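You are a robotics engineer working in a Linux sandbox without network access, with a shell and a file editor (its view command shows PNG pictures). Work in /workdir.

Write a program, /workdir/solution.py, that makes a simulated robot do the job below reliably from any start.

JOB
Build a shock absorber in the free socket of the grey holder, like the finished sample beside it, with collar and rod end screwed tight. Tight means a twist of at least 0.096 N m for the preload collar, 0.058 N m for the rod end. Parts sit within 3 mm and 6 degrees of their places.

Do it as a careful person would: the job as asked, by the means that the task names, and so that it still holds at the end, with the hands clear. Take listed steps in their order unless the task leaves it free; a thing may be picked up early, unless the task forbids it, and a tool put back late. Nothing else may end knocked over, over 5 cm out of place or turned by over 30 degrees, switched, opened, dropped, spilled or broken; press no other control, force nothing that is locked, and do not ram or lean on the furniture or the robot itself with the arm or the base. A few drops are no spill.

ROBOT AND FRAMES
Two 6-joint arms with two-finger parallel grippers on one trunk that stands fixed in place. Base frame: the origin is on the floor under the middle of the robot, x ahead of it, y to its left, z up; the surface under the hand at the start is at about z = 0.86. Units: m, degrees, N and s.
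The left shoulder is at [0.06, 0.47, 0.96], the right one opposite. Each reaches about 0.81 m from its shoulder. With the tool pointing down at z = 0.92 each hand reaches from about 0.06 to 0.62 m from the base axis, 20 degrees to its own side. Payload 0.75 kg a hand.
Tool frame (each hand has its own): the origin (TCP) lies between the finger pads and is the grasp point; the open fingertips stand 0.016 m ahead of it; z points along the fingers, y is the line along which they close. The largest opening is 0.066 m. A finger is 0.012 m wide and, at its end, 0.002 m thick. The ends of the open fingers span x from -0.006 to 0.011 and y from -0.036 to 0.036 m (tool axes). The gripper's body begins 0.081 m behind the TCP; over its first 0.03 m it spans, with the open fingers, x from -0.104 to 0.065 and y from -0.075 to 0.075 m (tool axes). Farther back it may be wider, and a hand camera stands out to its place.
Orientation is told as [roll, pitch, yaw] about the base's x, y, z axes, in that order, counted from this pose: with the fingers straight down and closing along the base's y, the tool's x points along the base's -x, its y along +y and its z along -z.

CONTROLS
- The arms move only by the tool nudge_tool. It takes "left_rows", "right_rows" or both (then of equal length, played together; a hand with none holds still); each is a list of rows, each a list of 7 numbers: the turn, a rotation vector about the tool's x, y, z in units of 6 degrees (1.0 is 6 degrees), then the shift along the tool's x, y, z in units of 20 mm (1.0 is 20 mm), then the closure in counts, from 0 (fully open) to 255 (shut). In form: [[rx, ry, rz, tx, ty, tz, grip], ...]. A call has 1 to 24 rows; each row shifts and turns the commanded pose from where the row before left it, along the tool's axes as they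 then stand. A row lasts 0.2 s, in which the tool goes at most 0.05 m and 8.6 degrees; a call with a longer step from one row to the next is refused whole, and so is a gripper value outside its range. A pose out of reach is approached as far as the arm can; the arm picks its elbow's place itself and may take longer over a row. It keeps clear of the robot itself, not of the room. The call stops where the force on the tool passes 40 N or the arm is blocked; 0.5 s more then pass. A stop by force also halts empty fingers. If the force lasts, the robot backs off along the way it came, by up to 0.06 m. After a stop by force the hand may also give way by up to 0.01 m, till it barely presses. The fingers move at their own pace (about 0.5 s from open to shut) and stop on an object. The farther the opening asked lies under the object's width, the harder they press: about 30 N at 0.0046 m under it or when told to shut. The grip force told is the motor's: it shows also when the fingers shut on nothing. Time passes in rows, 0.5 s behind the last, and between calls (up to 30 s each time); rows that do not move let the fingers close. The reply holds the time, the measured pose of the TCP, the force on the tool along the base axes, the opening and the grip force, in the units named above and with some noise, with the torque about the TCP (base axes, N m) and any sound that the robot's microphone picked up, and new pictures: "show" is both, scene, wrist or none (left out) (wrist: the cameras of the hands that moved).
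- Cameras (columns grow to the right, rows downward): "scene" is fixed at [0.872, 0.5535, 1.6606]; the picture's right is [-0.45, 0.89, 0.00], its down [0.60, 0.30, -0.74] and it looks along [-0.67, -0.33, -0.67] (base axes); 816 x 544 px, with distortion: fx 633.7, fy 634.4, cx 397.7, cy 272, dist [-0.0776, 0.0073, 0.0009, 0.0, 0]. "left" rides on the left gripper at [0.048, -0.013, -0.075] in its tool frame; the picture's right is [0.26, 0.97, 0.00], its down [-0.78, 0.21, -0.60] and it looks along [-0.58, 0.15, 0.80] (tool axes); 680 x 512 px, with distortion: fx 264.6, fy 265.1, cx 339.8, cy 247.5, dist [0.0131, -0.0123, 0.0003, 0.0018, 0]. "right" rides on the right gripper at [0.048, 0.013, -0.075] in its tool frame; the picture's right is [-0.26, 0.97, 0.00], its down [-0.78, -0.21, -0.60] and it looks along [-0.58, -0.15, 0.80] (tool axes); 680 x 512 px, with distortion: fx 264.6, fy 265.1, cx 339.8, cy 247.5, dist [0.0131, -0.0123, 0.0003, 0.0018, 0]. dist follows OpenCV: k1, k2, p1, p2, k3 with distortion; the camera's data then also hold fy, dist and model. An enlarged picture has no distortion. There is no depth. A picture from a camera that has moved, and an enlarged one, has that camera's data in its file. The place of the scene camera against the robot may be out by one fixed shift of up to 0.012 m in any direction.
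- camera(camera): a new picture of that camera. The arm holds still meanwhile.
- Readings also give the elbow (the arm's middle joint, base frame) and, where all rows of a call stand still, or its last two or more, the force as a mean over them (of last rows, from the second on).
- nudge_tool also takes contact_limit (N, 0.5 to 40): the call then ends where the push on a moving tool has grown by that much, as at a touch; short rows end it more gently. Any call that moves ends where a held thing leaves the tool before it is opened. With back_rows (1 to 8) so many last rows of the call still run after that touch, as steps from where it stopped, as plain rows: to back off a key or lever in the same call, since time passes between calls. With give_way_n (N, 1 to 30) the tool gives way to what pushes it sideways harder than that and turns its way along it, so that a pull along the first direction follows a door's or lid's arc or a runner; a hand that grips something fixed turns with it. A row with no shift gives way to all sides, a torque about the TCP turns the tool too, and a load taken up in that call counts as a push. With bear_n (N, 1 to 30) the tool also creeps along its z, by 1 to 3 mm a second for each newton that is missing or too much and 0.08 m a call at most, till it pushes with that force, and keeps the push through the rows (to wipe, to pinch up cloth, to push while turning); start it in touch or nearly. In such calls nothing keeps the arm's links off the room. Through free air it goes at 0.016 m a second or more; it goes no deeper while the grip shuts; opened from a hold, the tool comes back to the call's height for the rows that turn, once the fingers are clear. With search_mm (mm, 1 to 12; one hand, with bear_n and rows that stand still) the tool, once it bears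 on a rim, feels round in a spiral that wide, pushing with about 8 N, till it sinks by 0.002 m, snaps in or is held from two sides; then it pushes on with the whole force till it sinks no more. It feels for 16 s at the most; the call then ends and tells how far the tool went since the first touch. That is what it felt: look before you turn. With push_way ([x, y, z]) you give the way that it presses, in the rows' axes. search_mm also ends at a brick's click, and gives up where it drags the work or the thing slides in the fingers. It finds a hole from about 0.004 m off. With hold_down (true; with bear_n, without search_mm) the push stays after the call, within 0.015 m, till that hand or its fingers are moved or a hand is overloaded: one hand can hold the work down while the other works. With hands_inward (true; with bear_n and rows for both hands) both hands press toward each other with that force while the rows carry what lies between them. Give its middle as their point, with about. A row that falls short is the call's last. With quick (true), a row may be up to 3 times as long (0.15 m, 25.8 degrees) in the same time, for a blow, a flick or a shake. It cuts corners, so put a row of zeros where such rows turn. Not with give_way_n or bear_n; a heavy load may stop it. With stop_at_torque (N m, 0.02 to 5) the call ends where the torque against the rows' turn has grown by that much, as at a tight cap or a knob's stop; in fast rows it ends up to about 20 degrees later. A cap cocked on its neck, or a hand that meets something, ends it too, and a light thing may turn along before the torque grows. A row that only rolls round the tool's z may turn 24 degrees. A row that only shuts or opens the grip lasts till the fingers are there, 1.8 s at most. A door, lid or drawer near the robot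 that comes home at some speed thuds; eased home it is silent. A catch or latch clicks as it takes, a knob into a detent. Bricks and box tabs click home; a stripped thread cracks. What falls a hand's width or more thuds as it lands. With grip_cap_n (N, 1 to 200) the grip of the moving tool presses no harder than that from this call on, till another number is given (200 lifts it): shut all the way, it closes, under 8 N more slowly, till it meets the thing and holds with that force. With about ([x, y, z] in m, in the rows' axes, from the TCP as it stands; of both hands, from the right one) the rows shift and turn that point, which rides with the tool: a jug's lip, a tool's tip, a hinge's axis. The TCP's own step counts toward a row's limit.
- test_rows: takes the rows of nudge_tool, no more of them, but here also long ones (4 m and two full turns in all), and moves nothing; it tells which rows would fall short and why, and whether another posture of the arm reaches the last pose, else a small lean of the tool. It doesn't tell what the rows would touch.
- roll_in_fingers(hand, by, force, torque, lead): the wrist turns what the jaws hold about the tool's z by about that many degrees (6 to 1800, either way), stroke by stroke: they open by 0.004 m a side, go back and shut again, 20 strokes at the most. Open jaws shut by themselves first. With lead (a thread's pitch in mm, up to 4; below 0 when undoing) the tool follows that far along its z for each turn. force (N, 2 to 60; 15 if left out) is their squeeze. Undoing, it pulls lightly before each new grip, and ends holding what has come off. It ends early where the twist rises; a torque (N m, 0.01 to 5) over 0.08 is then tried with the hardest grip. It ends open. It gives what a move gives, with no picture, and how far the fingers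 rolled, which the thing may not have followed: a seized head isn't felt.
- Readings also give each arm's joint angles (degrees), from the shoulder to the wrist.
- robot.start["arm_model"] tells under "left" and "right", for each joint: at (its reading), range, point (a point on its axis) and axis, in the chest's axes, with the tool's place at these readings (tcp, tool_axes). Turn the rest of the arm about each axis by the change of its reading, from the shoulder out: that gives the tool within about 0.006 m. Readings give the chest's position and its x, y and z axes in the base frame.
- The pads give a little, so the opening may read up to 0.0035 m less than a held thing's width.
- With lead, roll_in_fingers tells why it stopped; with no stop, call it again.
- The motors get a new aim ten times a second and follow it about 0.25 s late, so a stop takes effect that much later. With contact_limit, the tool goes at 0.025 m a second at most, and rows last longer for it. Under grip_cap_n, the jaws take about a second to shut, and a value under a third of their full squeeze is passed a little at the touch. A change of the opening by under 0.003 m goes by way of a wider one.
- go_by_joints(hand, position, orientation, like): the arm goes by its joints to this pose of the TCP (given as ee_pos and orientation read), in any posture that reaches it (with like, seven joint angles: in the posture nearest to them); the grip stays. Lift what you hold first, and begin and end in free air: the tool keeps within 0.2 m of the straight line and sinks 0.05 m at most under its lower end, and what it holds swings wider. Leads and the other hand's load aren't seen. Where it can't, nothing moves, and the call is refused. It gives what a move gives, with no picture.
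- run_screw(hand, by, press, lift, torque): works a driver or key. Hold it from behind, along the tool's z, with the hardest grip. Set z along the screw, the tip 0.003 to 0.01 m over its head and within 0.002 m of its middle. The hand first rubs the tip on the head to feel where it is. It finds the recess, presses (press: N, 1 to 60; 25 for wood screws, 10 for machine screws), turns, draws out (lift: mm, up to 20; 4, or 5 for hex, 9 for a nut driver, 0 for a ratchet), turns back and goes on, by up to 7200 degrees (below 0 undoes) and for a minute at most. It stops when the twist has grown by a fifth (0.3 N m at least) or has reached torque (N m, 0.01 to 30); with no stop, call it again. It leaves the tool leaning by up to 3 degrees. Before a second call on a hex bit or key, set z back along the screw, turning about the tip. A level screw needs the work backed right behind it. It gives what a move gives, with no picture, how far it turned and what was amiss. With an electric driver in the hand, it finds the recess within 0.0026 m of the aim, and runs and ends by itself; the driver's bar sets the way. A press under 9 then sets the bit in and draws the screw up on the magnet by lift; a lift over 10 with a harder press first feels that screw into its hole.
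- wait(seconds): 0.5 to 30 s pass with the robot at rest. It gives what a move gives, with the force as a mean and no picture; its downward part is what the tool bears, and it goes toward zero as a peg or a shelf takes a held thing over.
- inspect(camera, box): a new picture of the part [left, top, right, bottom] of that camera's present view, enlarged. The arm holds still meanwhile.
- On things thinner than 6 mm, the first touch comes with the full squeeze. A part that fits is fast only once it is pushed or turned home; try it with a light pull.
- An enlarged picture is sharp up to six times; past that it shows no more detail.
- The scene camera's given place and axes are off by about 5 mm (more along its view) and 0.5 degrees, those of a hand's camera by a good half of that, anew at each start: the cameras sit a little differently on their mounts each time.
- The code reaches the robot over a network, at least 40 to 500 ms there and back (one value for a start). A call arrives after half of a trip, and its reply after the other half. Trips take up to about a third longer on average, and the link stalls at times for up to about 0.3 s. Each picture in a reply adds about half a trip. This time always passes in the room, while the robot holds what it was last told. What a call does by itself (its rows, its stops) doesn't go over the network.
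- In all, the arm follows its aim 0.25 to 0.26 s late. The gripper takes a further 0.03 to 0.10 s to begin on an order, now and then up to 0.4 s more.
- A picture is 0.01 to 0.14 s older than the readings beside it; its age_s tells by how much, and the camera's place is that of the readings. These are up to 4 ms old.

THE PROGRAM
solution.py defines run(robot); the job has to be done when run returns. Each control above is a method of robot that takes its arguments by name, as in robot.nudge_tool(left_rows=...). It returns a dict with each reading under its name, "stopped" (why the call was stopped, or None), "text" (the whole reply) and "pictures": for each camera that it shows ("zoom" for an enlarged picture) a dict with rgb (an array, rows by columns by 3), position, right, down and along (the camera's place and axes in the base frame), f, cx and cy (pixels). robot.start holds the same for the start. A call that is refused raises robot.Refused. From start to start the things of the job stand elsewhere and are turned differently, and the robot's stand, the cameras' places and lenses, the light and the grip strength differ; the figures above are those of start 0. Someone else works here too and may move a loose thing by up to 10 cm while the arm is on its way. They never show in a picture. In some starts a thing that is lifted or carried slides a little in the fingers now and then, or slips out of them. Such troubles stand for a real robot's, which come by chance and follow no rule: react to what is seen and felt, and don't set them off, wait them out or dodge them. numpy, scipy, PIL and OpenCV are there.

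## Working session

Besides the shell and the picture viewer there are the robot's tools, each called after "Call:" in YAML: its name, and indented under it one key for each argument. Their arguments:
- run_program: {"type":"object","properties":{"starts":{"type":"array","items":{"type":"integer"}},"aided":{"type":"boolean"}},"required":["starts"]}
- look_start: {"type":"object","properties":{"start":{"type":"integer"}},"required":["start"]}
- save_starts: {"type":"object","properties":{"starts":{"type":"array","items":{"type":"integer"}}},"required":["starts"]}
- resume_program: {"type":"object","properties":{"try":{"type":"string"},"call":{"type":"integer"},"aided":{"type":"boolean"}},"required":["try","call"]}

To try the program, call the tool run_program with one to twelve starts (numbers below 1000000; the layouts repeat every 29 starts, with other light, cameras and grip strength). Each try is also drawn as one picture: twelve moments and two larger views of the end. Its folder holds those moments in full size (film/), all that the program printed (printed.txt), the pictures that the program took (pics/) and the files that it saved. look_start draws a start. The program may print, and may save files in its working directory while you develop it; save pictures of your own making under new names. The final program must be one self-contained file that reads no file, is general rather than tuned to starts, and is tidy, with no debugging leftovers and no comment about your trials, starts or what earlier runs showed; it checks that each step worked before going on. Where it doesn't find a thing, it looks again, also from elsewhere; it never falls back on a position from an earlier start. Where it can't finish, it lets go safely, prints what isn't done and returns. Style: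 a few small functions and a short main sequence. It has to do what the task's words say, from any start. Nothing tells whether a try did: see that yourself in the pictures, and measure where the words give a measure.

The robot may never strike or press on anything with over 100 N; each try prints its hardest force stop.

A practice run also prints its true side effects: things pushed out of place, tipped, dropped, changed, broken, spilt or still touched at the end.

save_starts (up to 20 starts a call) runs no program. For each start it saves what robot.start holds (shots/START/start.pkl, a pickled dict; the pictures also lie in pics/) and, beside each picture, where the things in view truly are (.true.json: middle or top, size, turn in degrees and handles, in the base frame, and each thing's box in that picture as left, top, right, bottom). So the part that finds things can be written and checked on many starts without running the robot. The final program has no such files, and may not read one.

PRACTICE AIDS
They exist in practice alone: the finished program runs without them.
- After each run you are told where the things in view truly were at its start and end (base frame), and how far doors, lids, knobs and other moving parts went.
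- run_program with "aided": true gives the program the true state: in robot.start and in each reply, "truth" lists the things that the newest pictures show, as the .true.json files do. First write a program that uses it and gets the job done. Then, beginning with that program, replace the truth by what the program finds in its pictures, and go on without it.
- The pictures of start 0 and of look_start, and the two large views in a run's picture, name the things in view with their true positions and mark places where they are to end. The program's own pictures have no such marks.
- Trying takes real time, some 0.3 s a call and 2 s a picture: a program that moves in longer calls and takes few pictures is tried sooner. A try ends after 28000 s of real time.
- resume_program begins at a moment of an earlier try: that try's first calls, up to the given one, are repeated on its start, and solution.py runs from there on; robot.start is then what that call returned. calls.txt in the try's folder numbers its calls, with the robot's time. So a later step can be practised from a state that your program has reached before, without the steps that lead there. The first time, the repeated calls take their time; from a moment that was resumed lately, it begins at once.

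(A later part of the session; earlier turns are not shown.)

```bash
cd /workdir; cat src/c_things.py src/d_arm.py
```

```text
# ---------------------------------------------------------------- the things of the job

def fingers(opening):
    """Both fingers in the tool frame: their volume, and the edges that show well."""
    shape = []
    for side in (1, -1):
        def at(x, y, back):
            return np.array([x, side * (opening / 2 - 0.1 + y), 15.8 - back])
        front, rear, notch = at(-1.3, 0, 0), at(9.5, 0, 0), at(2.8, 1.45, 18.1)
        shape += line([at(-11.1, 2.4, 30), front, rear, at(14.8, 2.4, 30)])
        shape += line([at(0, 2.4, 30), notch, at(5.5, 2.4, 30)])
        corners = [at(x, y, back) for back, xs, ys in ((0, (-1.3, 9.5), (0.2, 1.5)), (60, (-21, 20), (5, 26)))
                   for x in xs for y in ys]
        shape += solid(np.array(corners), "")
        shape += solid(np.array([at(x, y, back) for x, back in ((18, 50), (35, 62), (35, 80), (0, 80))
                                 for y in (4, 28)]), "")
    return shape


def eye():
    profile = ((4.85, 8.7), (6.76, 18.74), (5.06, 23.9), (0, 26))
    shape = solid(np.unique([(x, side * y, z) for x in (-3.54, 3.54) for side in (1, -1) for y, z in profile], axis=0), "st")
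    return shape + [p for x in (-3.88, 3.88) for r in (1.57, 3.52) for p in moved(circle(r, 0, 16), pose((x, 0, 18.95), (0, 90, 0)))]


def spring():
    coil = np.tile(ring(11.85, 0, 12), (8, 1))[:85] + np.outer(np.linspace(3, 62, 85), [0, 0, 1])
    ends = [drum(12.7, z, z + 2)[0]._replace(planes=np.zeros((0, 4))) for z in (0, 63)]
    return wire(coil, 1.04) + ends + circle(10.45, 2, 40) + circle(10.45, 65, 40)


SAMPLE_AT = pose((0, -72, 0))
BODY = (drum(12.4, 18, 34.2, sides=6) + drum(9.9, 34.2, 48.7, "st") + drum(9.57, 48.7, 78, "st")
        + lathe([(9.57, 78), (7.48, 80.5)], "t") + drum(7.48, 80.5, 85, "st") + drum(2, 85, 126.2, "st"))
COLLAR = drum(15, 0, 9) + circle(10.2, 9, 40)
STOP = drum(7, 0, 12, bevel=0.3) + circle(3.4, 12)
SPRING = spring()
CUP = drum(9, 0, 4, "") + drum(13.5, 4, 10, bevel=0.3) + drum(7, 9.7, 14, "st", 0.3) + circle(2.4, 14)
ROD_END = drum(6.5, 0, 9, bevel=0.3) + eye()
SOCKET = drum(17, 4.6, 30, sides=6)
HOLDER = (moved(block(30.36, 64.73, -1.1, 4.6, "bt"), pose((0, -36, 0))) + SOCKET + circle(14.4, 30, 6)
          + [p for x in (-25.26, 25.26) for y in (-95.25, 23.25) for p in moved(circle(2.3, 4.6, 12), pose((x, y, 0)))]
          + moved(SOCKET + drum(15, 34.8, 43.9) + drum(9.57, 43.9, 78, "s") + drum(9, 43.9, 109, "")
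                  + moved(CUP, up(104.7)) + moved(ROD_END, up(119.2)), SAMPLE_AT))

# Heights count from a part's own origin: `foot` is its lowest point, `hold` where the fingertips go, and
# `band` where it has its `tint` against the bench. `yaws` are the turns at which it looks different.
# `meet`, `rest` and `seat` are the origin's heights over the bench where it first meets the build, where
# it comes to rest by its weight, and where it ends. `torque` (N m) is what it is screwed to.
Part = namedtuple("Part", "name shape tint band yaws width foot height hold squeeze meet rest seat torque")
PARTS = [
    Part("shock body", BODY, (-0.3, 0.17, 0.37), (52, 76), range(-30, 30, 10), 19, 7, 126, 55, 15, 12, 0, 0, 0),
    Part("preload collar", COLLAR, (-0.22, 0.66, 0.46), (3, 9), [0], 30, 0, 9, 3, 10, 80.5, 38.2, 34.2, 0.15),
    Part("bump stop", STOP, (-0.27, 0.95, -0.15), (3, 10), [0], 14, 0, 12, 4, 10, 126.2, 86, 86, 0),
    Part("shock spring", SPRING, (-0.09, 0.02, 0.45), (8, 58), range(-180, 180, 30), 25, 0, 65, 45, 10, 80.5, 43.2, 43.2, 0),
    Part("spring cup", CUP, (-0.3, -0.13, -0.27), (6, 12), [0], 27, 0, 14, 4, 10, 126.2, 104.7, 104.7, 0),
    Part("rod end", ROD_END, (-0.02, -0.08, -0.2), (5, 23), range(-90, 90, 15), 13, 0, 26, 3.5, 12, 126.2, 122.8, 119.2, 0.11)]
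SAMPLE_SPRING = PARTS[3]._replace(tint=(-0.23, 0.07, 0.6), band=(50, 100))


# ---------------------------------------------------------------- arms

JOINTS = [0, 1, 3, 4, 5, 6]
SAG = np.array([0, 2.05, 1.5, 5, 3, 0])  # how far a joint gives under the hand, per metre of lever
STICK = np.array([0.12, 0.65, 0.1, 0, 0, 0])  # how far friction lets a joint trail its command
FINGERS_DOWN = pose(turn=(0, 180, 0))
CORNER = np.array([9.5, 0, 15.8])  # the lower corner of a leaning hand's fingertips, tool frame
OPEN, BENCH = 66, 860


def hand_pose(point, heading, lean):
    """The tool with its fingertips' lower corner at the point, leaning forward along the heading."""
    return pose(point, (0, 0, heading)) @ pose(turn=(0, -lean, 0)) @ FINGERS_DOWN @ pose(-CORNER)


def heading_of(T):
    return np.degrees(np.arctan2(-T[0, 1], T[1, 1]))


def between(A, B, shift=25, turn=6):
    """Evenly spaced poses from A, which is left out, to B."""
    x = twist(inv(A) @ B)
    count = max(1, int(np.ceil(max(norm(x[:3]) / shift, norm(x[3:]) / turn))))
    return [A @ screw(x * (i + 1) / count) for i in range(count)]


def zoom_box(picture, camera, points, margin):
    """The part of a camera's picture that holds these points with a margin (mm) round them."""
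    seen = apply(inv(camera), points)
    depth = np.maximum(seen[:, 2:], 20)
    uv = [picture["cx"], picture["cy"]] + picture["f"] * seen[:, :2] / depth
    size, pad = np.array(picture["rgb"].shape[1::-1]), margin * picture["f"] / depth
    low, high = np.clip((uv - pad).min(0), 0, size), np.clip((uv + pad).max(0), 0, size)
    extent = size * np.clip(((high - low) / size).max(), 1 / 6, 1)
    corner = np.clip((low + high - extent) / 2, 0, size - extent)
    return [int(v) for v in (*corner, *(corner + extent))]


class Arm:
    """One arm: turns poses in the work frame into rows, and readings into poses in the work frame."""

    def __init__(self, robot, hand):
        start, model = robot.start, robot.start["arm_model"][hand]
        self.robot, self.hand, self.side = robot, hand, 1 if hand == "left" else -1
        chest = 1000 * np.array(start["chest position"])
        self.axes, self.pivots = unit(np.array(model["axis"])[JOINTS]), 1000 * np.array(model["point"])[JOINTS] + chest
        self.zero, self.range = np.array(model["at"])[JOINTS], np.array(model["range"])[JOINTS].T
        self.tool_zero = pose(1000 * np.array(model["tcp"]) + chest,
                              Rotation.from_matrix(np.transpose(model["tool_axes"])).as_rotvec(degrees=True))
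        self.stand, self.offsets, self.mount, self.sightings = up(-BENCH), np.zeros(6), np.eye(4), []
        self.bias, self.way, self.grip, self.lens = np.zeros(6), np.zeros(6), OPEN, start["pictures"][hand]
        self.read(start)
        self.told_camera = inv(self.reading) @ camera_pose(self.lens)
        self.command = self.forward(self.q + self.sag(self.q))[0]

    def forward(self, q):
        """The tool's pose in the base frame, and its twist per degree of each joint."""
        T, axes, pivots = np.eye(4), [], []
        for axis, pivot, angle in zip(self.axes, self.pivots, q - self.zero):
            axes.append(T[:3, :3] @ axis)
            pivots.append(apply(T, pivot))
            step = pose(turn=axis * angle)
            step[:3, 3] = pivot - apply(step, pivot)
            T = T @ step
        T = T @ self.tool_zero
        return T, np.c_[np.radians(np.cross(axes, T[:3, 3] - np.array(pivots))), axes].T

    def backward(self, T, q):
        for _ in range(25):
            now, jacobian = self.forward(q)
            error = np.r_[T[:3, 3] - now[:3, 3], twist(T @ inv(now))[3:]]
            step = np.linalg.solve(jacobian.T @ jacobian + 1e-4 * np.eye(6), jacobian.T @ error)
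            q = q + step * min(1, 20 / (abs(step).max() + 1e-9))
            if abs(step).max() < 1e-3:
                break
        return q

    def sag(self, q):
        T, jacobian = self.forward(q)
        weight = T[:3, :3] @ [-20, 0, -110]
        return SAG * (np.degrees(jacobian[2]) + np.cross(jacobian[3:].T, weight)[:, 2]) / 1000

    def tool(self, q=None):
        return self.stand @ self.forward((self.q if q is None else q) + self.offsets)[0]

    def joints(self, T, near):
        return self.backward(inv(self.stand) @ T, near + self.offsets) - self.offsets

    def read(self, reply):
        turn = Rotation.from_euler("xyz", reply[self.hand + "_orientation"], degrees=True).as_rotvec(degrees=True)
        self.reading = pose(1000 * np.array(reply[self.hand + "_ee_pos"]), turn) @ FINGERS_DOWN
        self.q = self.backward(self.reading, np.array(reply[self.hand + "_joint angles"])[JOINTS])
        self.opening, self.reply = 1000 * reply[self.hand + "_opening"], reply

    def lead(self, q):
        """How far the command has to lie beyond these joint angles for the arm to get there."""
        return self.sag(q) + self.bias + STICK * self.way

    def send(self, commands, grip=None, **options):
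        """Plays commanded base-frame poses as rows."""
        self.grip = self.grip if grip is None else grip
        while commands:
            chain = [self.command]
            for T in commands:
                chain += between(chain[-1], T, 48, 8.4)
            chain, commands = chain[:25], chain[25:]
            steps = [twist(inv(A) @ B) for A, B in zip(chain, chain[1:])]
            rows = [[*(x[3:] / 6), *(x[:3] / 20), max(255 * (1 - self.grip / 65.9), 0)] for x in steps]
            self.read(self.robot.nudge_tool(**{self.hand + "_rows": np.array(rows).tolist()}, **options))
            cut_short = self.reply["stopped"] or "out of reach" in self.reply["text"]
            self.command = self.forward(self.q + self.lead(self.q))[0] if cut_short else chain[-1]
            if self.reply["stopped"]:
                raise Trouble(self.reply["stopped"])

    def follow(self, path, grip=None, free=True):
        """Moves the tool through work-frame poses; a free move also teaches how far the joints fall short."""
        q, commands = self.q, []
        for T in path:
            q, last = self.joints(T, q), q
            self.way = np.where(abs(q - last) > 0.08, np.sign(q - last), self.way)
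            commands.append(self.forward(q + self.lead(q))[0])
        self.send(commands, grip)
        if free:
            self.bias = np.clip(self.bias + 0.4 * np.clip(q - self.q, -1.5, 1.5), -2.5, 2.5)

    def hold_on(self):
        """Makes the next move go on from the present command without a jump."""
        self.bias = np.clip(self.bias + self.backward(self.command, self.q) - self.q - self.lead(self.q), -2.5, 2.5)

    def move(self, T, stride, grip=None):
        self.follow(between(self.tool(), T, stride), grip)

    def edge(self, shift):
        """Shifts the tool by a few mm from its command; the level part goes by the joints that stick least."""
        q = self.backward(self.command, self.q)
        jacobian, ease = self.forward(q)[1], np.array([0, 0, 0.15, 1, 1, 0])
        level = self.stand[:3, :3] @ jacobian[:3] * ease * [[1], [1], [0.3]]
        step = ease * np.linalg.lstsq(np.r_[level, 0.2 * np.eye(6)], np.r_[shift[:2], np.zeros(7)], rcond=None)[0]
        step += np.linalg.solve(jacobian, np.r_[self.stand[2, :3] * shift[2], 0, 0, 0])
        if step[1] * self.way[1] < 0:
            step[1], self.way[1] = step[1] - 1.6 * STICK[1] * self.way[1], -self.way[1]
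        goal = self.forward(q + np.clip(step, -5, 5))[0]
        self.send([goal @ up(0, 1), goal])  # the roll makes the arm heed a small step

    def settle(self, point, goal, within, height=np.inf, tries=8):
        """Brings a point of the tool frame near a goal, sideways and in height; each step lands a little off."""
        for _ in range(tries):
            error = goal - apply(self.tool(), point)
            if norm(error[:2]) < within and abs(error[2]) < height:
                break
            self.edge(np.clip(0.7 * error * [1, 1, abs(error[2]) > height], -5, 5))

    def sink(self, point, goal, stride):
        """Lowers a point of the tool frame to a goal, keeping it over the goal; tells whether it got there."""
        lag = 0
        while lag < 16 and (lag < 3 or self.reply[self.hand + "_ft_force"][2] < 6):
            error = goal - apply(self.tool(), point)
            if error[2] > -0.8:
                return True
            step = max(error[2], -stride)
            self.edge(np.r_[np.clip(0.6 * error[:2], -1, 1), step])
            lag = max(lag - step - (goal - apply(self.tool(), point) - error)[2], 0)
        return False

    def set_grip(self, opening, force=200, rows=3):
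        self.send([self.command] * rows, opening, grip_cap_n=force)

    def torque(self, waits=0):
        """The clockwise torque (N m) that the fingers put on an upright thing, as a mean over some waits."""
        replies = [self.robot.wait(seconds=0.5) for _ in range(waits)] or [self.reply]
        moment = np.mean([reply[self.hand + "_moment"] for reply in replies], 0)
        return moment @ self.reading[:3, 2] / self.reading[2, 2]  # the last joint has the least friction

    def swing(self, T):
        """A free move by the joints to a base-frame pose, which also makes the command known again."""
        angles = Rotation.from_matrix((T @ FINGERS_DOWN)[:3, :3]).as_euler("xyz", degrees=True)
        self.read(self.robot.go_by_joints(hand=self.hand, position=(T[:3, 3] / 1000).tolist(), orientation=angles.tolist(),
                                          like=list(self.robot.start[self.hand + "_joint angles"])))
        self.command, self.bias = T, np.zeros(6)

    def look(self, points, margin, screens=()):
        """A view from the hand's camera, enlarged round these work-frame points."""
        tool = self.tool()
        box = zoom_box(self.lens, tool @ self.mount @ self.told_camera, np.reshape(points, (-1, 3)), margin)
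        picture = self.robot.inspect(camera=self.hand, box=box)["pictures"]["zoom"]
        camera = tool @ self.mount @ inv(self.reading) @ camera_pose(picture)
        return View(picture, camera, [*moved(fingers(self.opening), tool), *screens])

    def find_mount(self):
        """Measures from the open fingers how the camera sits on the hand."""
        tool, shape = self.tool(), fingers(self.opening)
        view = self.look(apply(tool, [(0, y, z) for y in (-35, 35) for z in (16, -12)]), 12)
        view.screens = []
        starts = [scan(view, shape, [tool @ pose((x, 0, z)) for x in range(-8, 9, 4)], 14)[1] for z in range(-21, 22, 3)]
        found = max((fit(view, shape, tool, T, [6, 6, 8, 0.2, 0.2, 0.2]) for T in starts), key=lambda f: f.score)
        return found._replace(pose=inv(found.pose) @ tool @ self.mount)

    def measure(self, shape, guesses, span, radius, spread, screens=(), enough=0.55):
        """Looks for a shape near the guessed poses, and farther off if it fits badly there."""
        best = None
        for radius, spread in ((radius, spread), (radius + 10, np.multiply(spread, [4, 4, 3, 2, 2, 1]))):
            view = self.look(apply(guesses[0], [(0, 0, z) for z in span]), 17 + radius, screens)
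            found = fit(view, shape, *scan(view, shape, guesses, radius), spread)
            best = found if best is None or found.score > best.score + 0.05 else best
            if best.score > enough:
                break
        return best

    def see(self, part, guesses, *more, **options):
        turned = [T @ up(0, yaw) for T in guesses for yaw in part.yaws]
        return self.measure(part.shape, turned, (part.foot, part.height), *more, **options)

    def sight(self, radius, screens=()):
        """Looks at the holder to learn where the hand truly is; tells whether it was there."""
        view = self.look([(x, y, z) for x in (-30, 30) for y, z in ((-100, 0), (30, 0), (-72, 140))], 5 + radius / 2, screens)
        ray, doubt = unit(view.camera[:3, 3] - [0, 0, 40]), radius / 20
        guesses = [up(40) @ pose(ray * nearer * doubt, ray * roll * doubt) @ up(-40)
                   for roll in (0, -2, 2, -4, 4) for nearer in (0, -12, 12)]
        found = fit(view, HOLDER, np.eye(4), scan(view, HOLDER, guesses, radius, 3)[1], [30] * 3 + [5] * 3, 12)
        if found.score > 0.5:
            self.learn(inv(found.pose) @ self.tool(), found.doubt)
        return found.score > 0.5

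    def learn(self, tool, doubt):
        """Takes in where the tool was seen to be, and refits the joints' offsets and the arm's stand."""
        weight = np.linalg.cholesky(inv(doubt + np.diag([0.5, 0.5, 0.5, 0.2, 0.2, 0.2]) ** 2)).T
        self.sightings.append((self.q, inv(tool), weight))
        usual = np.array([0.5, 0.4, 0.4, 2, 1.5, 2.5, 200, 200, 4, 0.4, 0.4, 3])
        upright = pose([*inv(self.stand)[:2, 3], BENCH])

        def errors(x):
            stand = inv(upright @ screw(x[6:]))
            seen = [w @ twist(stand @ self.forward(q + x[:6])[0] @ back) for q, back, w in self.sightings]
            return np.r_[np.ravel(seen), x / usual]

        x = least_squares(errors, np.r_[self.offsets, np.zeros(6)], method="lm").x
        x = least_squares(errors, x, loss="soft_l1", x_scale=usual, max_nfev=10).x
        self.offsets, self.stand = x[:6], inv(upright @ screw(x[6:]))
        local = np.diag([1.2, 1.2, 1.2, 0.35, 0.35, 0.35]) ** 2
        self.stand = screw(local @ inv(local + doubt) @ twist(tool @ inv(self.tool()))) @ self.stand
```

```bash
cd /workdir; cat src/e_plan.py
```

```text
# ---------------------------------------------------------------- keeping clear

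def hand_points(opening):
    """Points all over the hand in the tool frame: fingers, rail, both camera housings and wrist."""
    points = [(x, side * (opening / 2 + y), 15.8 - back)
              for back in range(0, 91, 10) for side in (1, -1) for y in (0, min(2 + 0.4 * back, 30))
              for x in (-2 - 0.33 * back, 3, 35 if 55 < back < 85 else 10 + 0.2 * back)]
    points += [(x, y, z) for x in (-35, 0, 35) for y in range(-75, 76, 15) for z in (-81, -96, -111)]
    points += [(x, y, z) for x in (-104, -80, -55, 50, 65) for y in range(-30, 31, 15) for z in (-70, -90, -111)]
    return np.r_[points, *(ring(45, z, 12) for z in (-130, -160, -190))]


def gap(points, posts):
    """The least distance of these points from upright posts, each given as x, y, radius and height."""
    x, y, radius, height = np.transpose(posts)[:, :, None]
    aside, above = np.hypot(points[:, 0] - x, points[:, 1] - y) - radius, points[:, 2] - height
    return np.where((aside > 0) & (above > 0), np.hypot(aside, above), np.maximum(aside, above)).min()


def room(arm, T, points, posts):
    """The margin (mm) of a tool pose to the posts and the bench, to the arm's reach and to a straight wrist."""
    tool, placed = inv(arm.stand) @ T, apply(T, points)
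    wrist = apply(tool, [0, 0, -200]) - arm.pivots[1]
    slope = np.arcsin(wrist[2] / norm(wrist)) - np.arccos(min(norm(wrist) / 606, 1))
    out = unit(wrist * [1, 1, 0])
    bend = tool[:3, 2] @ (np.sin(slope) * out - np.cos(slope) * UP) + 0.35 * abs(tool[:3, 2] @ np.cross(UP, out))
    return min(gap(placed, posts), placed[points[:, 2] < -50, 2].min(),
               602 - norm(wrist), norm(wrist[:2]) - 130, 90 * (bend - 0.24))


def outward(arm, point):
    """The heading from the arm's shoulder to a point."""
    x, y, _ = point - apply(arm.stand, arm.pivots[1])
    return np.degrees(np.arctan2(y, x))


def ahead(heading):
    return apply(up(0, heading), [1, 0, 0])


def glide(A, B, stride=30):
    """Tool poses from A to B on which the wrist goes straight and the hand turns by way of facing ahead."""
    wrists, turn = apply(A, [0, 0, -200]), heading_of(B) - heading_of(A)
    shift, tilt = apply(B, [0, 0, -200]) - wrists, twist(inv(A) @ up(0, -turn) @ B)[3:]
    count = int(max(norm(shift) / stride, norm((B - A)[:3, 3]) / stride, (abs(turn) + norm(tilt)) / 7)) + 1
    level = pose(-wrists) @ A @ up(-200)
    return [pose(wrists + t * shift, (0, 0, t * turn)) @ level @ pose(turn=t * tilt) @ up(200)
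            for t in np.arange(1, count + 1) / count]


def route(arm, start, goal, posts, points):
    """The shortest way that keeps clear of the posts: out and up, across, down and in."""
    ends = [(T, room(arm, T, points, posts)) for T in (start, goal)]

    def lack(A, B):
        return max(0, *(min(25, *(margin + 0.2 * norm((T - end)[:3, 3]) for end, margin in ends)) - room(arm, T, points, posts)
                        for T in glide(A, B, 15)))

    def exits(T):
        back = unit(T[:3, 2] * [1, 1, 0])
        shifts = {(max(height - T[2, 3], 0), distance) for height in (0, 80, 120, 160, 200, 250) for distance in (0, 50, 110)}
        turns = [pose(rise * UP - distance * back) @ T for rise, distance in shifts]
        return [(A, lack(T, A), norm((A - T)[:3, 3])) for A in turns]

    choices = [(A, B, max(a, b), near + far + norm((A - B)[:3, 3])) for A, a, near in exits(start) for B, b, far in exits(goal)]
    best = np.inf, None, None, None
    for A, B, worst, length in sorted(choices, key=lambda c: 30 * c[2] + c[3]):
        if 30 * worst + length >= best[0]:
            break
        worst = max(worst, lack(A, B))
        best = min(best, (30 * worst + length, worst, A, B), key=lambda entry: entry[0])
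    _, worst, A, B = best
    if worst > 14:
        raise Trouble(f"the {arm.hand} hand has no clear way")
    return glide(start, A) + glide(A, B) + glide(B, goal)
```

```bash
cd /workdir; cat src/f_job.py
```

```text
# ---------------------------------------------------------------- the bench

# Fingertips, heading and lean of the left hand, which the right one mirrors: lookouts in the base frame
# with their height over the bench, close views in the work frame.
LOOKOUTS = [((200, 170, 290), -10, 28), ((330, 330, 270), -60, 35), ((230, 150, 270), -10, 10), ((280, 80, 240), 0, 30)]
CLOSE_VIEWS = [((-110, 30, 200), -25, 20), ((-130, 110, 185), -55, 35), ((-170, 0, 170), 0, 30),
               ((-150, -60, 180), 15, 25), ((-120, 20, 170), -20, 40)]
SEARCHED = np.stack(np.meshgrid(np.arange(200, 640, GRID), np.arange(-500, 400, GRID), [BENCH]), -1)[:, :, 0]
# Posts to keep clear of: the holder, the build, and the back of the bench with its tools and bottles.
HOLDER_POSTS, BUILD_POSTS = [(0, -72, 16, 146), (0, 0, 40, 8), (0, -72, 40, 8)], [(0, 0, 17, 31), (0, 0, 15, 146)]
BACK_POSTS = [(10070, 0, 10000, 36), (130, -120, 60, 108), (130, -270, 65, 75), (52, 416, 85, 85), (0, 620, 170, 110)]
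LEANING = [up(17) @ pose(turn=(a, b, 0)) @ up(-16) for a, b in product((0, -2, 2, -4, 4, -6, 6), repeat=2)]


class Bench:
    """What is known of the things on the bench, and how the hands move and look among them."""

    def __init__(self, robot):
        self.robot, self.arms = robot, [Arm(robot, hand) for hand in ("left", "right")]
        self.places, self.block, self.done, self.build, self.axis = {}, [], [], [], np.eye(4)
        self.carry, self.tried = None, []

    def other(self, arm):
        return self.arms[arm is self.arms[0]]

    def posts(self, without=None):
        """What stands about besides the build."""
        loose = [(*self.places[p.name][:2, 3], max(p.width / 2, 10), p.height)
                 for p in PARTS if p.name in self.places and p is not without]
        return HOLDER_POSTS + BACK_POSTS + self.block + loose

    def travel(self, arm, goal, grip=None, load=()):
        """Takes a hand to the goal, once the other one is out of the way."""
        self.park(self.other(arm))
        points = np.r_[hand_points(max(arm.grip, arm.opening, grip or 0)), np.reshape(load, (-1, 3))]
        arm.follow(route(arm, arm.tool(), goal, self.posts() + BUILD_POSTS, points), grip)

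    def park(self, arm):
        home = pose((250, arm.side * 420, BENCH + 290)) @ FINGERS_DOWN
        if norm(arm.command - home) > 1:
            if arm.sightings:
                arm.follow(route(arm, arm.tool(), arm.stand @ home, self.posts() + BUILD_POSTS, hand_points(arm.opening)))
            arm.swing(home)

    def look_out(self, arm, point, heading, lean):
        mirrored = hand_pose(np.multiply(point, [1, arm.side, 1]), arm.side * heading, lean)
        self.travel(arm, arm.stand @ up(BENCH) @ mirrored, OPEN)

    def look_close(self, arm, point, heading, lean):
        goal = hand_pose(np.multiply(point, [1, arm.side, 1]) - [0, 20, 0], arm.side * heading, lean)
        wrist = apply(goal, [0, 0, -200]) - apply(arm.stand, arm.pivots[1])
        too_far = max(norm(wrist[:2]) - np.sqrt(580 ** 2 - wrist[2] ** 2), 0)
        self.travel(arm, pose(-too_far * unit(wrist * [1, 1, 0])) @ goal, OPEN)

    def find_mount(self, arm):
        """Learns how the camera sits on the hand."""
        mounts = []
        for point, heading, _ in LOOKOUTS:
            self.look_out(arm, point, heading, 0)
            mounts.append(arm.find_mount())
            if mounts[-1].score > 0.6:
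                break
        arm.mount = max(mounts, key=lambda found: found.score).pose

    def find_holder(self):
        """Puts the work frame on the holder, which it knows by the sample's spring."""
        for lookout, arm in product(LOOKOUTS, self.arms[::-1]):
            self.look_out(arm, *lookout)
            stand, area = arm.stand, apply(arm.stand, SEARCHED)
            for place in likely_places(arm.look(area[::20, ::20], 0), SAMPLE_SPRING, area)[:3]:
                arm.stand = SAMPLE_AT @ pose(-place) @ stand
                if arm.sight(45):
                    self.other(arm).stand = arm.stand
                    return
            arm.stand = stand
        raise Trouble("the holder is not to be seen")

    def calibrate(self, arm):
        """Learns from close views of the holder how far the arm's readings err."""
        for view in 2 * CLOSE_VIEWS:
            if len(arm.sightings) < 5:
                self.look_close(arm, *view)
                arm.sight(25 if arm.sightings else 45)
        if len(arm.sightings) < 3:
            raise Trouble("the holder is not seen well enough")

    def survey(self):
        """Looks over the bench from one lookout after the other, until it knows where all loose parts are."""
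        for lookout, arm in product(LOOKOUTS, self.arms[::-1]):
            missing = [part for part in PARTS if part.name not in [*self.places, *self.done]]
            if not missing:
                return
            self.look_out(arm, *lookout)
            arm.sight(15, self.build)
            area = apply(arm.stand, SEARCHED) * [1, 1, 0]
            view = arm.look(area[::20, ::20], 0, moved(drum(19, 0, 150), SAMPLE_AT) + drum(19, 0, 150 if self.build else 32))
            for part in missing:
                places = [place for place in likely_places(view, part, area) if gap(place[None], self.posts()) > -3]
                for place in places[:3]:
                    found = arm.see(part, [pose(place)], 20, [15, 15, 1.5, 0.3, 0.3, 10], enough=0)
                    if found.score > 0.45:
                        self.places[part.name] = pose(found.pose[:3, 3] * [1, 1, 0], (0, 0, twist(found.pose)[5]))
                        self.block = self.block or [(*found.pose[:2, 3], 29, 26)] * (part.shape is BODY)
                        break

    def locate(self, part):
        """Tells whether the part stands loose on the bench, and looks for it if need be."""
        if part.name not in self.places:
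            self.survey()
        return part.name in self.places

    def free_spot(self, part):
        """An empty spot in front of the holder, as near the robot's middle as may be."""
        spots = np.array([(x, y, 0) for x in (-140, -110) for y in range(-160, 161, 20)])
        return max(spots, key=lambda spot: min(gap(spot[None], self.posts(part)), 55)
                   - 0.1 * abs(apply(inv(self.arms[0].stand), spot)[1]))

    def empty_hands(self):
        """Puts a part that trouble has left in a hand back where it came from."""
        if self.carry and self.carry.holding(anew=True):
            self.carry.set_down(self.carry.source[:3, 3], self.carry.way.take)

    def sight(self, arm, screens):
        if arm.sight(15, self.build + screens):
            self.axis = np.eye(4)

    def find_axis(self, arm, screens):
        """Measures how the build, or else the empty socket, stands."""
        shape, span = (self.build, (45, 126)) if self.build else (HOLDER, (0, 45))
        found = arm.measure(shape, [self.axis], span, 6, [1.2, 1.2, 0.8, 0.7, 0.7, 2], screens, 0.45)
        if self.build and found.score < 0.47:
            other = arm.measure(shape, LEANING, span, 3, [1.5, 1.5, 1.5, 1, 1, 2], screens, 0)
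            found = other if other.score > found.score + 0.04 else found
        if found.score > 0.35:
            self.axis = found.pose

    def leans(self):
        return bool(self.build) and norm(twist(self.axis)[3:5]) > 2.8

    def seated(self, arm, part, height):
        """Checks that the part sits on the build near this height; tells its pose there."""
        if self.build:
            self.find_axis(arm, moved(drum(part.width / 2, part.foot, part.height), self.axis @ up(height)))
        if self.leans():
            raise Trouble("the build leans in its socket")
        guesses = [self.axis @ up(height + z) for z in (0, -3, 3)]
        found = arm.see(part, guesses, 2, [1, 1, 3, 1, 1, 10], moved(self.build, self.axis), 0.5)
        where = inv(self.axis) @ found.pose
        if found.score < 0.4 or norm(where[:2, 3]) > 3 or not part.seat - 2.5 < where[2, 3] < part.rest + 2.5:
            raise Trouble(f"the {part.name} is not seen in its place")
        return where


# ---------------------------------------------------------------- carrying a part

HEADINGS = range(-110, 111, 5)
Way = namedtuple("Way", "score margin arm lean take put")


def passing_height(part):
    """The least height at which the part passes over what it goes on."""
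    return 30 - part.foot if part.shape is BODY else 126.2


def plan_way(bench, part, source, spot=None):
    """The roomiest fresh way to take the part at the source and set it on the build, or down at a spot."""
    points, posts, ways = hand_points(part.width + 18), bench.posts(part), []
    ends = [(source[:3, 3], (0, 35), posts + BUILD_POSTS),
            (np.zeros(3), (part.seat, passing_height(part) + 20), posts) if spot is None else (spot, (0, 30), posts + BUILD_POSTS)]
    for arm, lean in product(bench.arms, range(15, 51, 5)):
        def merit(heading, place, heights, posts):
            margin = min(room(arm, hand_pose(place + (part.hold + z) * UP, heading, lean), points, posts) for z in heights)
            aside = abs(heading - outward(arm, place))
            return min(margin, 16, 3 * margin - 20) - 0.04 * aside - max(aside - 110, 0), margin

        takes, puts = ({heading: merit(heading, *end) for heading in HEADINGS} for end in ends)
        for take in HEADINGS:
            put = take - 5 * round(twist(source)[5] / 5) if part.shape is BODY else max(puts, key=puts.get)
            if put in puts:
                scores, margins = zip(takes[take], puts[put])
                worn = sum(1.5 + 3 * (abs(take - way.take) < 20) for way in bench.tried if way.arm is arm)
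                ways.append(Way(sum(scores) - 0.15 * abs(lean - 30) - worn, min(margins), arm, lean, take, put))
    return max(ways, key=lambda way: way.score)


def let_go(arm, part):
    arm.set_grip(part.width + 14)
    arm.move(pose(12 * UP - 25 * ahead(heading_of(arm.tool()))) @ arm.tool(), 8)


class Carry:
    """One hand with one part, from taking it to letting it go; `held` is the part's pose in the tool frame."""

    def __init__(self, bench, part, way):
        self.bench, self.part, self.way, self.arm = bench, part, way, way.arm
        self.source, self.held = bench.places[part.name], None

    def deliver(self, spot=None):
        """Takes the part and sets it on the build, or down at a spot."""
        self.bench.carry = self
        self.pick()
        if spot is None:
            self.set_in()
        else:
            self.set_down(spot, self.way.put)

    def holding(self, anew=False):
        if self.held is None or self.arm.grip > 0:
            return False
        if anew:
            self.arm.set_grip(0, self.part.squeeze, 7)
        return self.arm.opening > 4.5

    def find(self, radius, spread):
        """Measures the part on the bench from close by."""
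        part, expected = self.part, self.source
        found = self.arm.see(part, [expected], radius, spread)
        if found.score < 0.48:
            self.bench.places.clear()
            raise Trouble(f"the {part.name} is not where it was seen")
        self.source = self.bench.places[part.name] = found.pose
        if norm((found.pose - expected)[:2, 3]) > 15:
            raise Trouble(f"the {part.name} has moved")

    def pick(self):
        arm, part, forward = self.arm, self.part, ahead(self.way.take)

        def grasp(above=0):
            spot = apply(self.source, part.hold * UP) + (0.5 if part.height < 30 else 4) * forward
            return hand_pose(spot + above * (UP - 0.5 * forward), self.way.take, self.way.lean)

        self.bench.travel(arm, grasp(35), OPEN)
        self.find(10, [5, 5, 1.5, 0.3, 0.3, 10])
        arm.move(grasp(8), 10, part.width + 18)
        self.find(2, [2, 2, 1, 0.3, 0.3, 3])
        arm.sink(CORNER, apply(grasp(), CORNER), 4)
        arm.settle(CORNER, apply(grasp(), CORNER), 1.2, tries=2)
        arm.set_grip(0, part.squeeze, 7)
        self.bench.tried.append(self.way)
        self.held = inv(arm.tool()) @ self.bench.places.pop(part.name)
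        self.held[1, 3] -= apply(self.held, part.hold * UP)[1]
        arm.move(up(40) @ arm.tool(), 8)
        self.check()

    def check(self, screens=()):
        """Measures how the part lies in the hand; it may have slid or swung between the pads."""
        if not self.holding():
            raise Trouble(f"the {self.part.name} is not in the hand")
        tool, spread = self.arm.tool(), [1.5, 1.5, 1.5, 2, 2, 10]
        slid = [up(-z) @ tool @ self.held for z in (4, 6, 8, 10, 2, 12, -3, -6)]
        swung = [tool @ up(10) @ pose(turn=(0, angle, 0)) @ up(-10) @ self.held for angle in sorted(range(-30, 31, 6), key=abs)]
        found = self.arm.see(self.part, [tool @ self.held], 2, spread, screens, 0)
        for search in ((slid, 2, spread), (swung, 8, [5, 2, 5, 8, 8, 10])):
            if found.score < 0.62:
                other = self.arm.see(self.part, *search, screens, 0)
                found = other if other.score > max(found.score + 0.05, 0.56) else found
        if found.score > 0.4:
            self.held = inv(tool) @ found.pose

    def shape(self):
        return moved(self.part.shape, self.arm.tool() @ self.held)

    def tool_for(self, T, heading):
        """The tool pose that holds the part at T, turned about its axis to suit the heading."""
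        x, y, _ = (hand_pose((0, 0, 0), heading, self.way.lean) @ self.held)[:3, 0]
        yaw = np.degrees(np.arctan2(y, x))
        return T @ up(0, 60 * round(yaw / 60) if self.part.shape is BODY else yaw) @ inv(self.held)

    def travel(self, goal):
        rims = np.r_[ring(self.part.width / 2, self.part.foot, 8), ring(self.part.width / 2, self.part.height, 8)]
        self.bench.travel(self.arm, goal, load=apply(self.held, rims))
        self.check()

    def set_down(self, spot, heading):
        """Stands the part on the bench, as upright as the room for the hand allows."""
        arm, part = self.arm, self.part

        def over(height):
            points, grasp = hand_points(part.width + 14), spot + part.hold * UP
            upright, planned = self.tool_for(pose(spot), heading), hand_pose(grasp, heading, self.way.lean)
            roomy = [T for T in [upright, *between(upright, planned, turn=3)] if room(arm, T, points, self.bench.posts()) > 0]
            return up(height) @ [*roomy, planned][0]

        self.travel(over(30))
        arm.move(over(25), 6)
        arm.sink(apply(self.held, part.foot * UP), spot + (part.foot - 2) * UP, 4)
        let_go(arm, part)
        self.bench.places[part.name] = pose(spot)

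    def lower(self, axis, aside):
        """Lowers the part along the axis; tells whether it came to rest there, or left the fingers on the way."""
        arm, part, gripped = self.arm, self.part, self.arm.opening
        foot = apply(self.held, part.foot * UP)

        def spot(height):
            return apply(axis, (height + part.foot) * UP) + aside

        try:
            arm.sink(foot, spot(part.meet + 2.5), 7)
            arm.settle(foot, spot(part.meet), 0.5)
            if arm.sink(foot, spot(max(part.meet - 4, part.rest - 1)), 2.5):
                arm.sink(foot, spot(part.rest), 7)
            self.check(moved(self.bench.build or SOCKET, axis))
        except Trouble:
            self.holding(anew=True)
        height = (inv(axis) @ arm.tool() @ self.held)[2, 3]
        return arm.opening < gripped - 3 or height < min(part.rest + 2.5, (part.rest + part.meet) / 2)

    def set_in(self):
        """Brings the part over the build, lowers it to where it rests and lets go."""
        arm, part, bench = self.arm, self.part, self.bench

        def over(height):
            return self.tool_for(bench.axis @ up(passing_height(part) + height), self.way.put)

        self.travel(pose(-60 * ahead(self.way.put)) @ over(20))
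        bench.sight(arm, self.shape())
        arm.move(over(20), 10)
        for beyond in (0, 0, 1, -1):  # the camera is least sure of the distance
            arm.move(over(7), 3)
            self.check()
            bench.find_axis(arm, self.shape())
            if self.lower(bench.axis, beyond * ahead(self.way.put)):
                return let_go(arm, part)
            arm.move(over(20), 10)
        raise Trouble(f"the {part.name} does not go on")


def bring(bench, part):
    """Takes the part to the build, by way of a free spot if that gives more room; tells which arm did."""
    source = bench.places[part.name]
    way = plan_way(bench, part, source)
    if way.margin < 8 and part.shape is not BODY:
        spot = bench.free_spot(part)
        first, then = plan_way(bench, part, source, spot), plan_way(bench, part, pose(spot))
        if min(first.margin, then.margin) > way.margin + 3:
            Carry(bench, part, first).deliver(spot)
            way = then
    if way.margin < -3:
        bench.places.clear()
        raise Trouble(f"there is no room to take the {part.name}")
    Carry(bench, part, way).deliver()
    return way.arm


# ---------------------------------------------------------------- screwing

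def plan_strokes(bench, part, height, wanted=()):
    """The arm, lean and headings for a long clockwise stroke round the build, if possible from a wanted heading on."""
    points, strokes = hand_points(part.width + 14), []
    for arm, lean in product(bench.arms, range(20, 56, 5)):
        easiest = outward(arm, np.zeros(3))
        free = [h for h in HEADINGS if room(arm, hand_pose(height * UP, h, lean), points, bench.posts()) > 9]
        for run in np.split(free, np.flatnonzero(np.diff(free) > 5) + 1):
            strokes += [(min(first - last, 105) - abs(lean - 35) - 0.3 * max(first - easiest, easiest - last)
                         + 100 * any(last + 35 < heading < first + 10 for heading in wanted), (arm, lean, first, last))
                        for first in run for last in run if first > last + 15]
    if not strokes:
        raise Trouble(f"there is no room to turn the {part.name}")
    return max(strokes, key=lambda entry: entry[0])[1]


class Screwing:
    """One hand that screws a part down the build; `where` is the part's pose on the build."""

    def __init__(self, bench, part, where):
        self.bench, self.part, self.where, self.flat = bench, part, where, part.shape is ROD_END
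        self.hold = 10 if self.flat else 0.5
        self.arm, self.lean, self.first, self.last = plan_strokes(bench, part, part.seat + self.hold, self.on_faces())
        self.heading, self.torques = (self.first + self.last) / 2, []
        self.axes = {self.heading: np.eye(4)}  # the build as seen from several headings, at which the arm errs differently

    def at(self, heading):
        headings = sorted(self.axes)
        spots = np.array([apply(self.axes[h], (self.where[2, 3] + self.hold) * UP) for h in headings])
        spot = [np.interp(heading, headings, values) for values in spots.T]
        return hand_pose(spot + self.flat * ahead(heading), heading, self.lean)

    def swing(self, end, above=0, **options):
        headings = np.linspace(self.heading, end, int(abs(end - self.heading) / 7) + 2)
        self.arm.follow([up(above) @ self.at(heading) for heading in headings], **options)
        self.heading = end

    def look(self):
        nearest = min(self.axes, key=lambda heading: abs(heading - self.heading))
        self.bench.axis = self.axes[nearest]
        self.where = self.bench.seated(self.arm, self.part, self.where[2, 3])
        self.axes = {heading: axis for heading, axis in self.axes.items() if abs(heading - self.heading) > 15}
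        self.axes[self.heading] = self.bench.axis

    def on_seat(self):
        return self.where[2, 3] < self.part.seat + 1

    def eye_heading(self):
        return twist(self.bench.axis @ self.where)[5]

    def on_faces(self):
        """The headings at which the pads meet the faces of a seated eye, which give more purchase than its rim."""
        return [self.eye_heading() % 180 + turn for turn in (90, -90, -270) if self.flat and self.on_seat()]

    def start_heading(self):
        """Where the next stroke begins; an eye is taken squarely."""
        squares = self.on_faces() + [self.first - (self.first - self.eye_heading()) % 90] * self.flat
        return next((min(heading, self.first) for heading in squares if self.last + 30 < heading < self.first + 15), self.first)

    def idle_torque(self):
        """What the torque reads at this heading while the part turns freely."""
        return max(np.median([0.02, 0.02] + [torque for heading, torque in self.torques if abs(heading - self.heading) < span])
                   for span in (20, 360))

    def stroke(self, start, end):
        """Grips the part and turns it until it resists; tells the torque that it withstood."""
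        arm, part = self.arm, self.part
        self.swing(start)
        arm.settle(CORNER, apply(self.at(start), CORNER), 2, 1.8, 3)
        arm.hold_on()
        arm.set_grip(0)
        for stage in np.linspace(start, end, int((start - end) / 36) + 2)[1:]:  # a stuck part would roll the fingers off
            self.swing(stage, -1, free=False)
            if not self.on_seat():
                self.torques.append((stage, arm.torque()))
            idle = self.idle_torque()
            torque = arm.torque(4) - idle if arm.torque() - idle > 0.6 * part.torque else 0
            if torque > part.torque * (0.6 if self.flat else 1):
                break
        on_part = arm.opening > part.width - 8
        self.swing(self.heading, grip=part.width + 14, free=False)
        self.where = self.where @ up(0, self.heading - start)
        return torque * on_part

    def screw_down(self):
        """Turns until the part, on its seat, keeps resisting or lagging behind; tells whether its torque was felt."""
        tight, torques, wary, turns_on_seat = [], [], self.flat and self.on_seat(), 0
        for count in range(1, 121):
            start = self.start_heading()
            torques.append(self.stroke(start, max(start - 33, self.last) if wary else self.last))
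            resists = torques[-1] > 0.6 * self.part.torque
            if resists or wary or count % 3 == 0:
                self.look()
            lags = wary and 17 < (self.eye_heading() - self.heading) % 90 < 60
            turns_on_seat += self.on_seat() * (start - self.heading) / 360
            tight.append(self.on_seat() and (torques[-1] > self.part.torque or lags or turns_on_seat > 4))
            wary = self.flat and self.on_seat() and (wary or resists)
            if sum(tight[-5:]) == 3:
                return sorted(torques[-5:])[-2] > self.part.torque
        raise Trouble(f"the {self.part.name} does not get tight")

    def tighten(self):
        bench, arm, part = self.bench, self.arm, self.part
        bench.travel(arm, pose(20 * UP - 40 * ahead(self.heading)) @ self.at(self.heading), part.width + 14)
        bench.sight(arm, moved(part.shape, self.where))
        self.look()
        try:
            arm.move(self.at(self.heading), 6)
            for heading in (self.last, self.heading, self.first):
                self.swing(heading)
                self.look()
            return self.screw_down()
        finally:
            let_go(arm, part)


def screw_tight(bench, part, where):
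    """Screws the part home, and takes a fresh hold if the fingers slipped before they felt its torque."""
    screwing = Screwing(bench, part, where)
    if not screwing.tighten():
        Screwing(bench, part, screwing.where).tighten()


def straighten(bench, part):
    """Takes a build that leans in its socket by its top, and stands it up."""
    arm, lean, first, last = plan_strokes(bench, part, 122)
    heading = (first + last) / 2

    def top():
        return hand_pose(apply(bench.axis, 122 * UP) + 3 * ahead(heading), heading, lean)

    bench.travel(arm, pose(20 * UP - 45 * ahead(heading)) @ top(), part.width + 14)
    bench.sight(arm, [])
    bench.find_axis(arm, [])
    if bench.leans():
        try:
            arm.move(top(), 6)
            arm.set_grip(0, 10, 7)
            bench.axis = np.eye(4)
            arm.move(top(), 2)
        finally:
            let_go(arm, part)


# ---------------------------------------------------------------- the job

def mount(bench, part):
    """Puts one part in its place for good, with a fresh look and a new try after any trouble."""
    looks = 0  # how often the part is yet to be sought on the build rather than on the bench
    bench.tried = []
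    for attempt in range(10):
        try:
            bench.empty_hands()
            if bench.leans():
                straighten(bench, part)
                looks += 1
            if looks < 1 and bench.locate(part):
                arm, looks = bring(bench, part), 2
            else:
                arm, looks = bench.arms[attempt % 2], looks - 1
                bench.look_close(arm, *CLOSE_VIEWS[attempt % len(CLOSE_VIEWS)])
                bench.sight(arm, [])
            where, looks = bench.seated(arm, part, part.rest), 2
            if part.torque:
                screw_tight(bench, part, where)
            if part.shape is not STOP and part.shape is not SPRING:  # these sit too loosely to show the axis
                bench.build = bench.build + moved(part.shape, up(part.seat))
            return bench.done.append(part.name)
        except (Trouble, bench.robot.Refused) as trouble:
            reason = trouble
    raise reason


def withdraw(bench):
    for arm in bench.arms:
        try:
            bench.empty_hands()
            bench.park(arm)
        except (Trouble, bench.robot.Refused) as trouble:
            print(f"The {arm.hand} hand could not be parked: {trouble}.")


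def run(robot):
    bench = Bench(robot)
    try:
        withdraw(bench)
        for arm in bench.arms:
            bench.find_mount(arm)
        bench.find_holder()
        for arm in bench.arms[::-1]:
            bench.calibrate(arm)
        for part in PARTS:
            mount(bench, part)
        print("The shock absorber is built, with collar and rod end tight.")
    except (Trouble, robot.Refused) as trouble:
        print(f"Not done: {', '.join(p.name for p in PARTS if p.name not in bench.done)}; {trouble}.")
    withdraw(bench)
```

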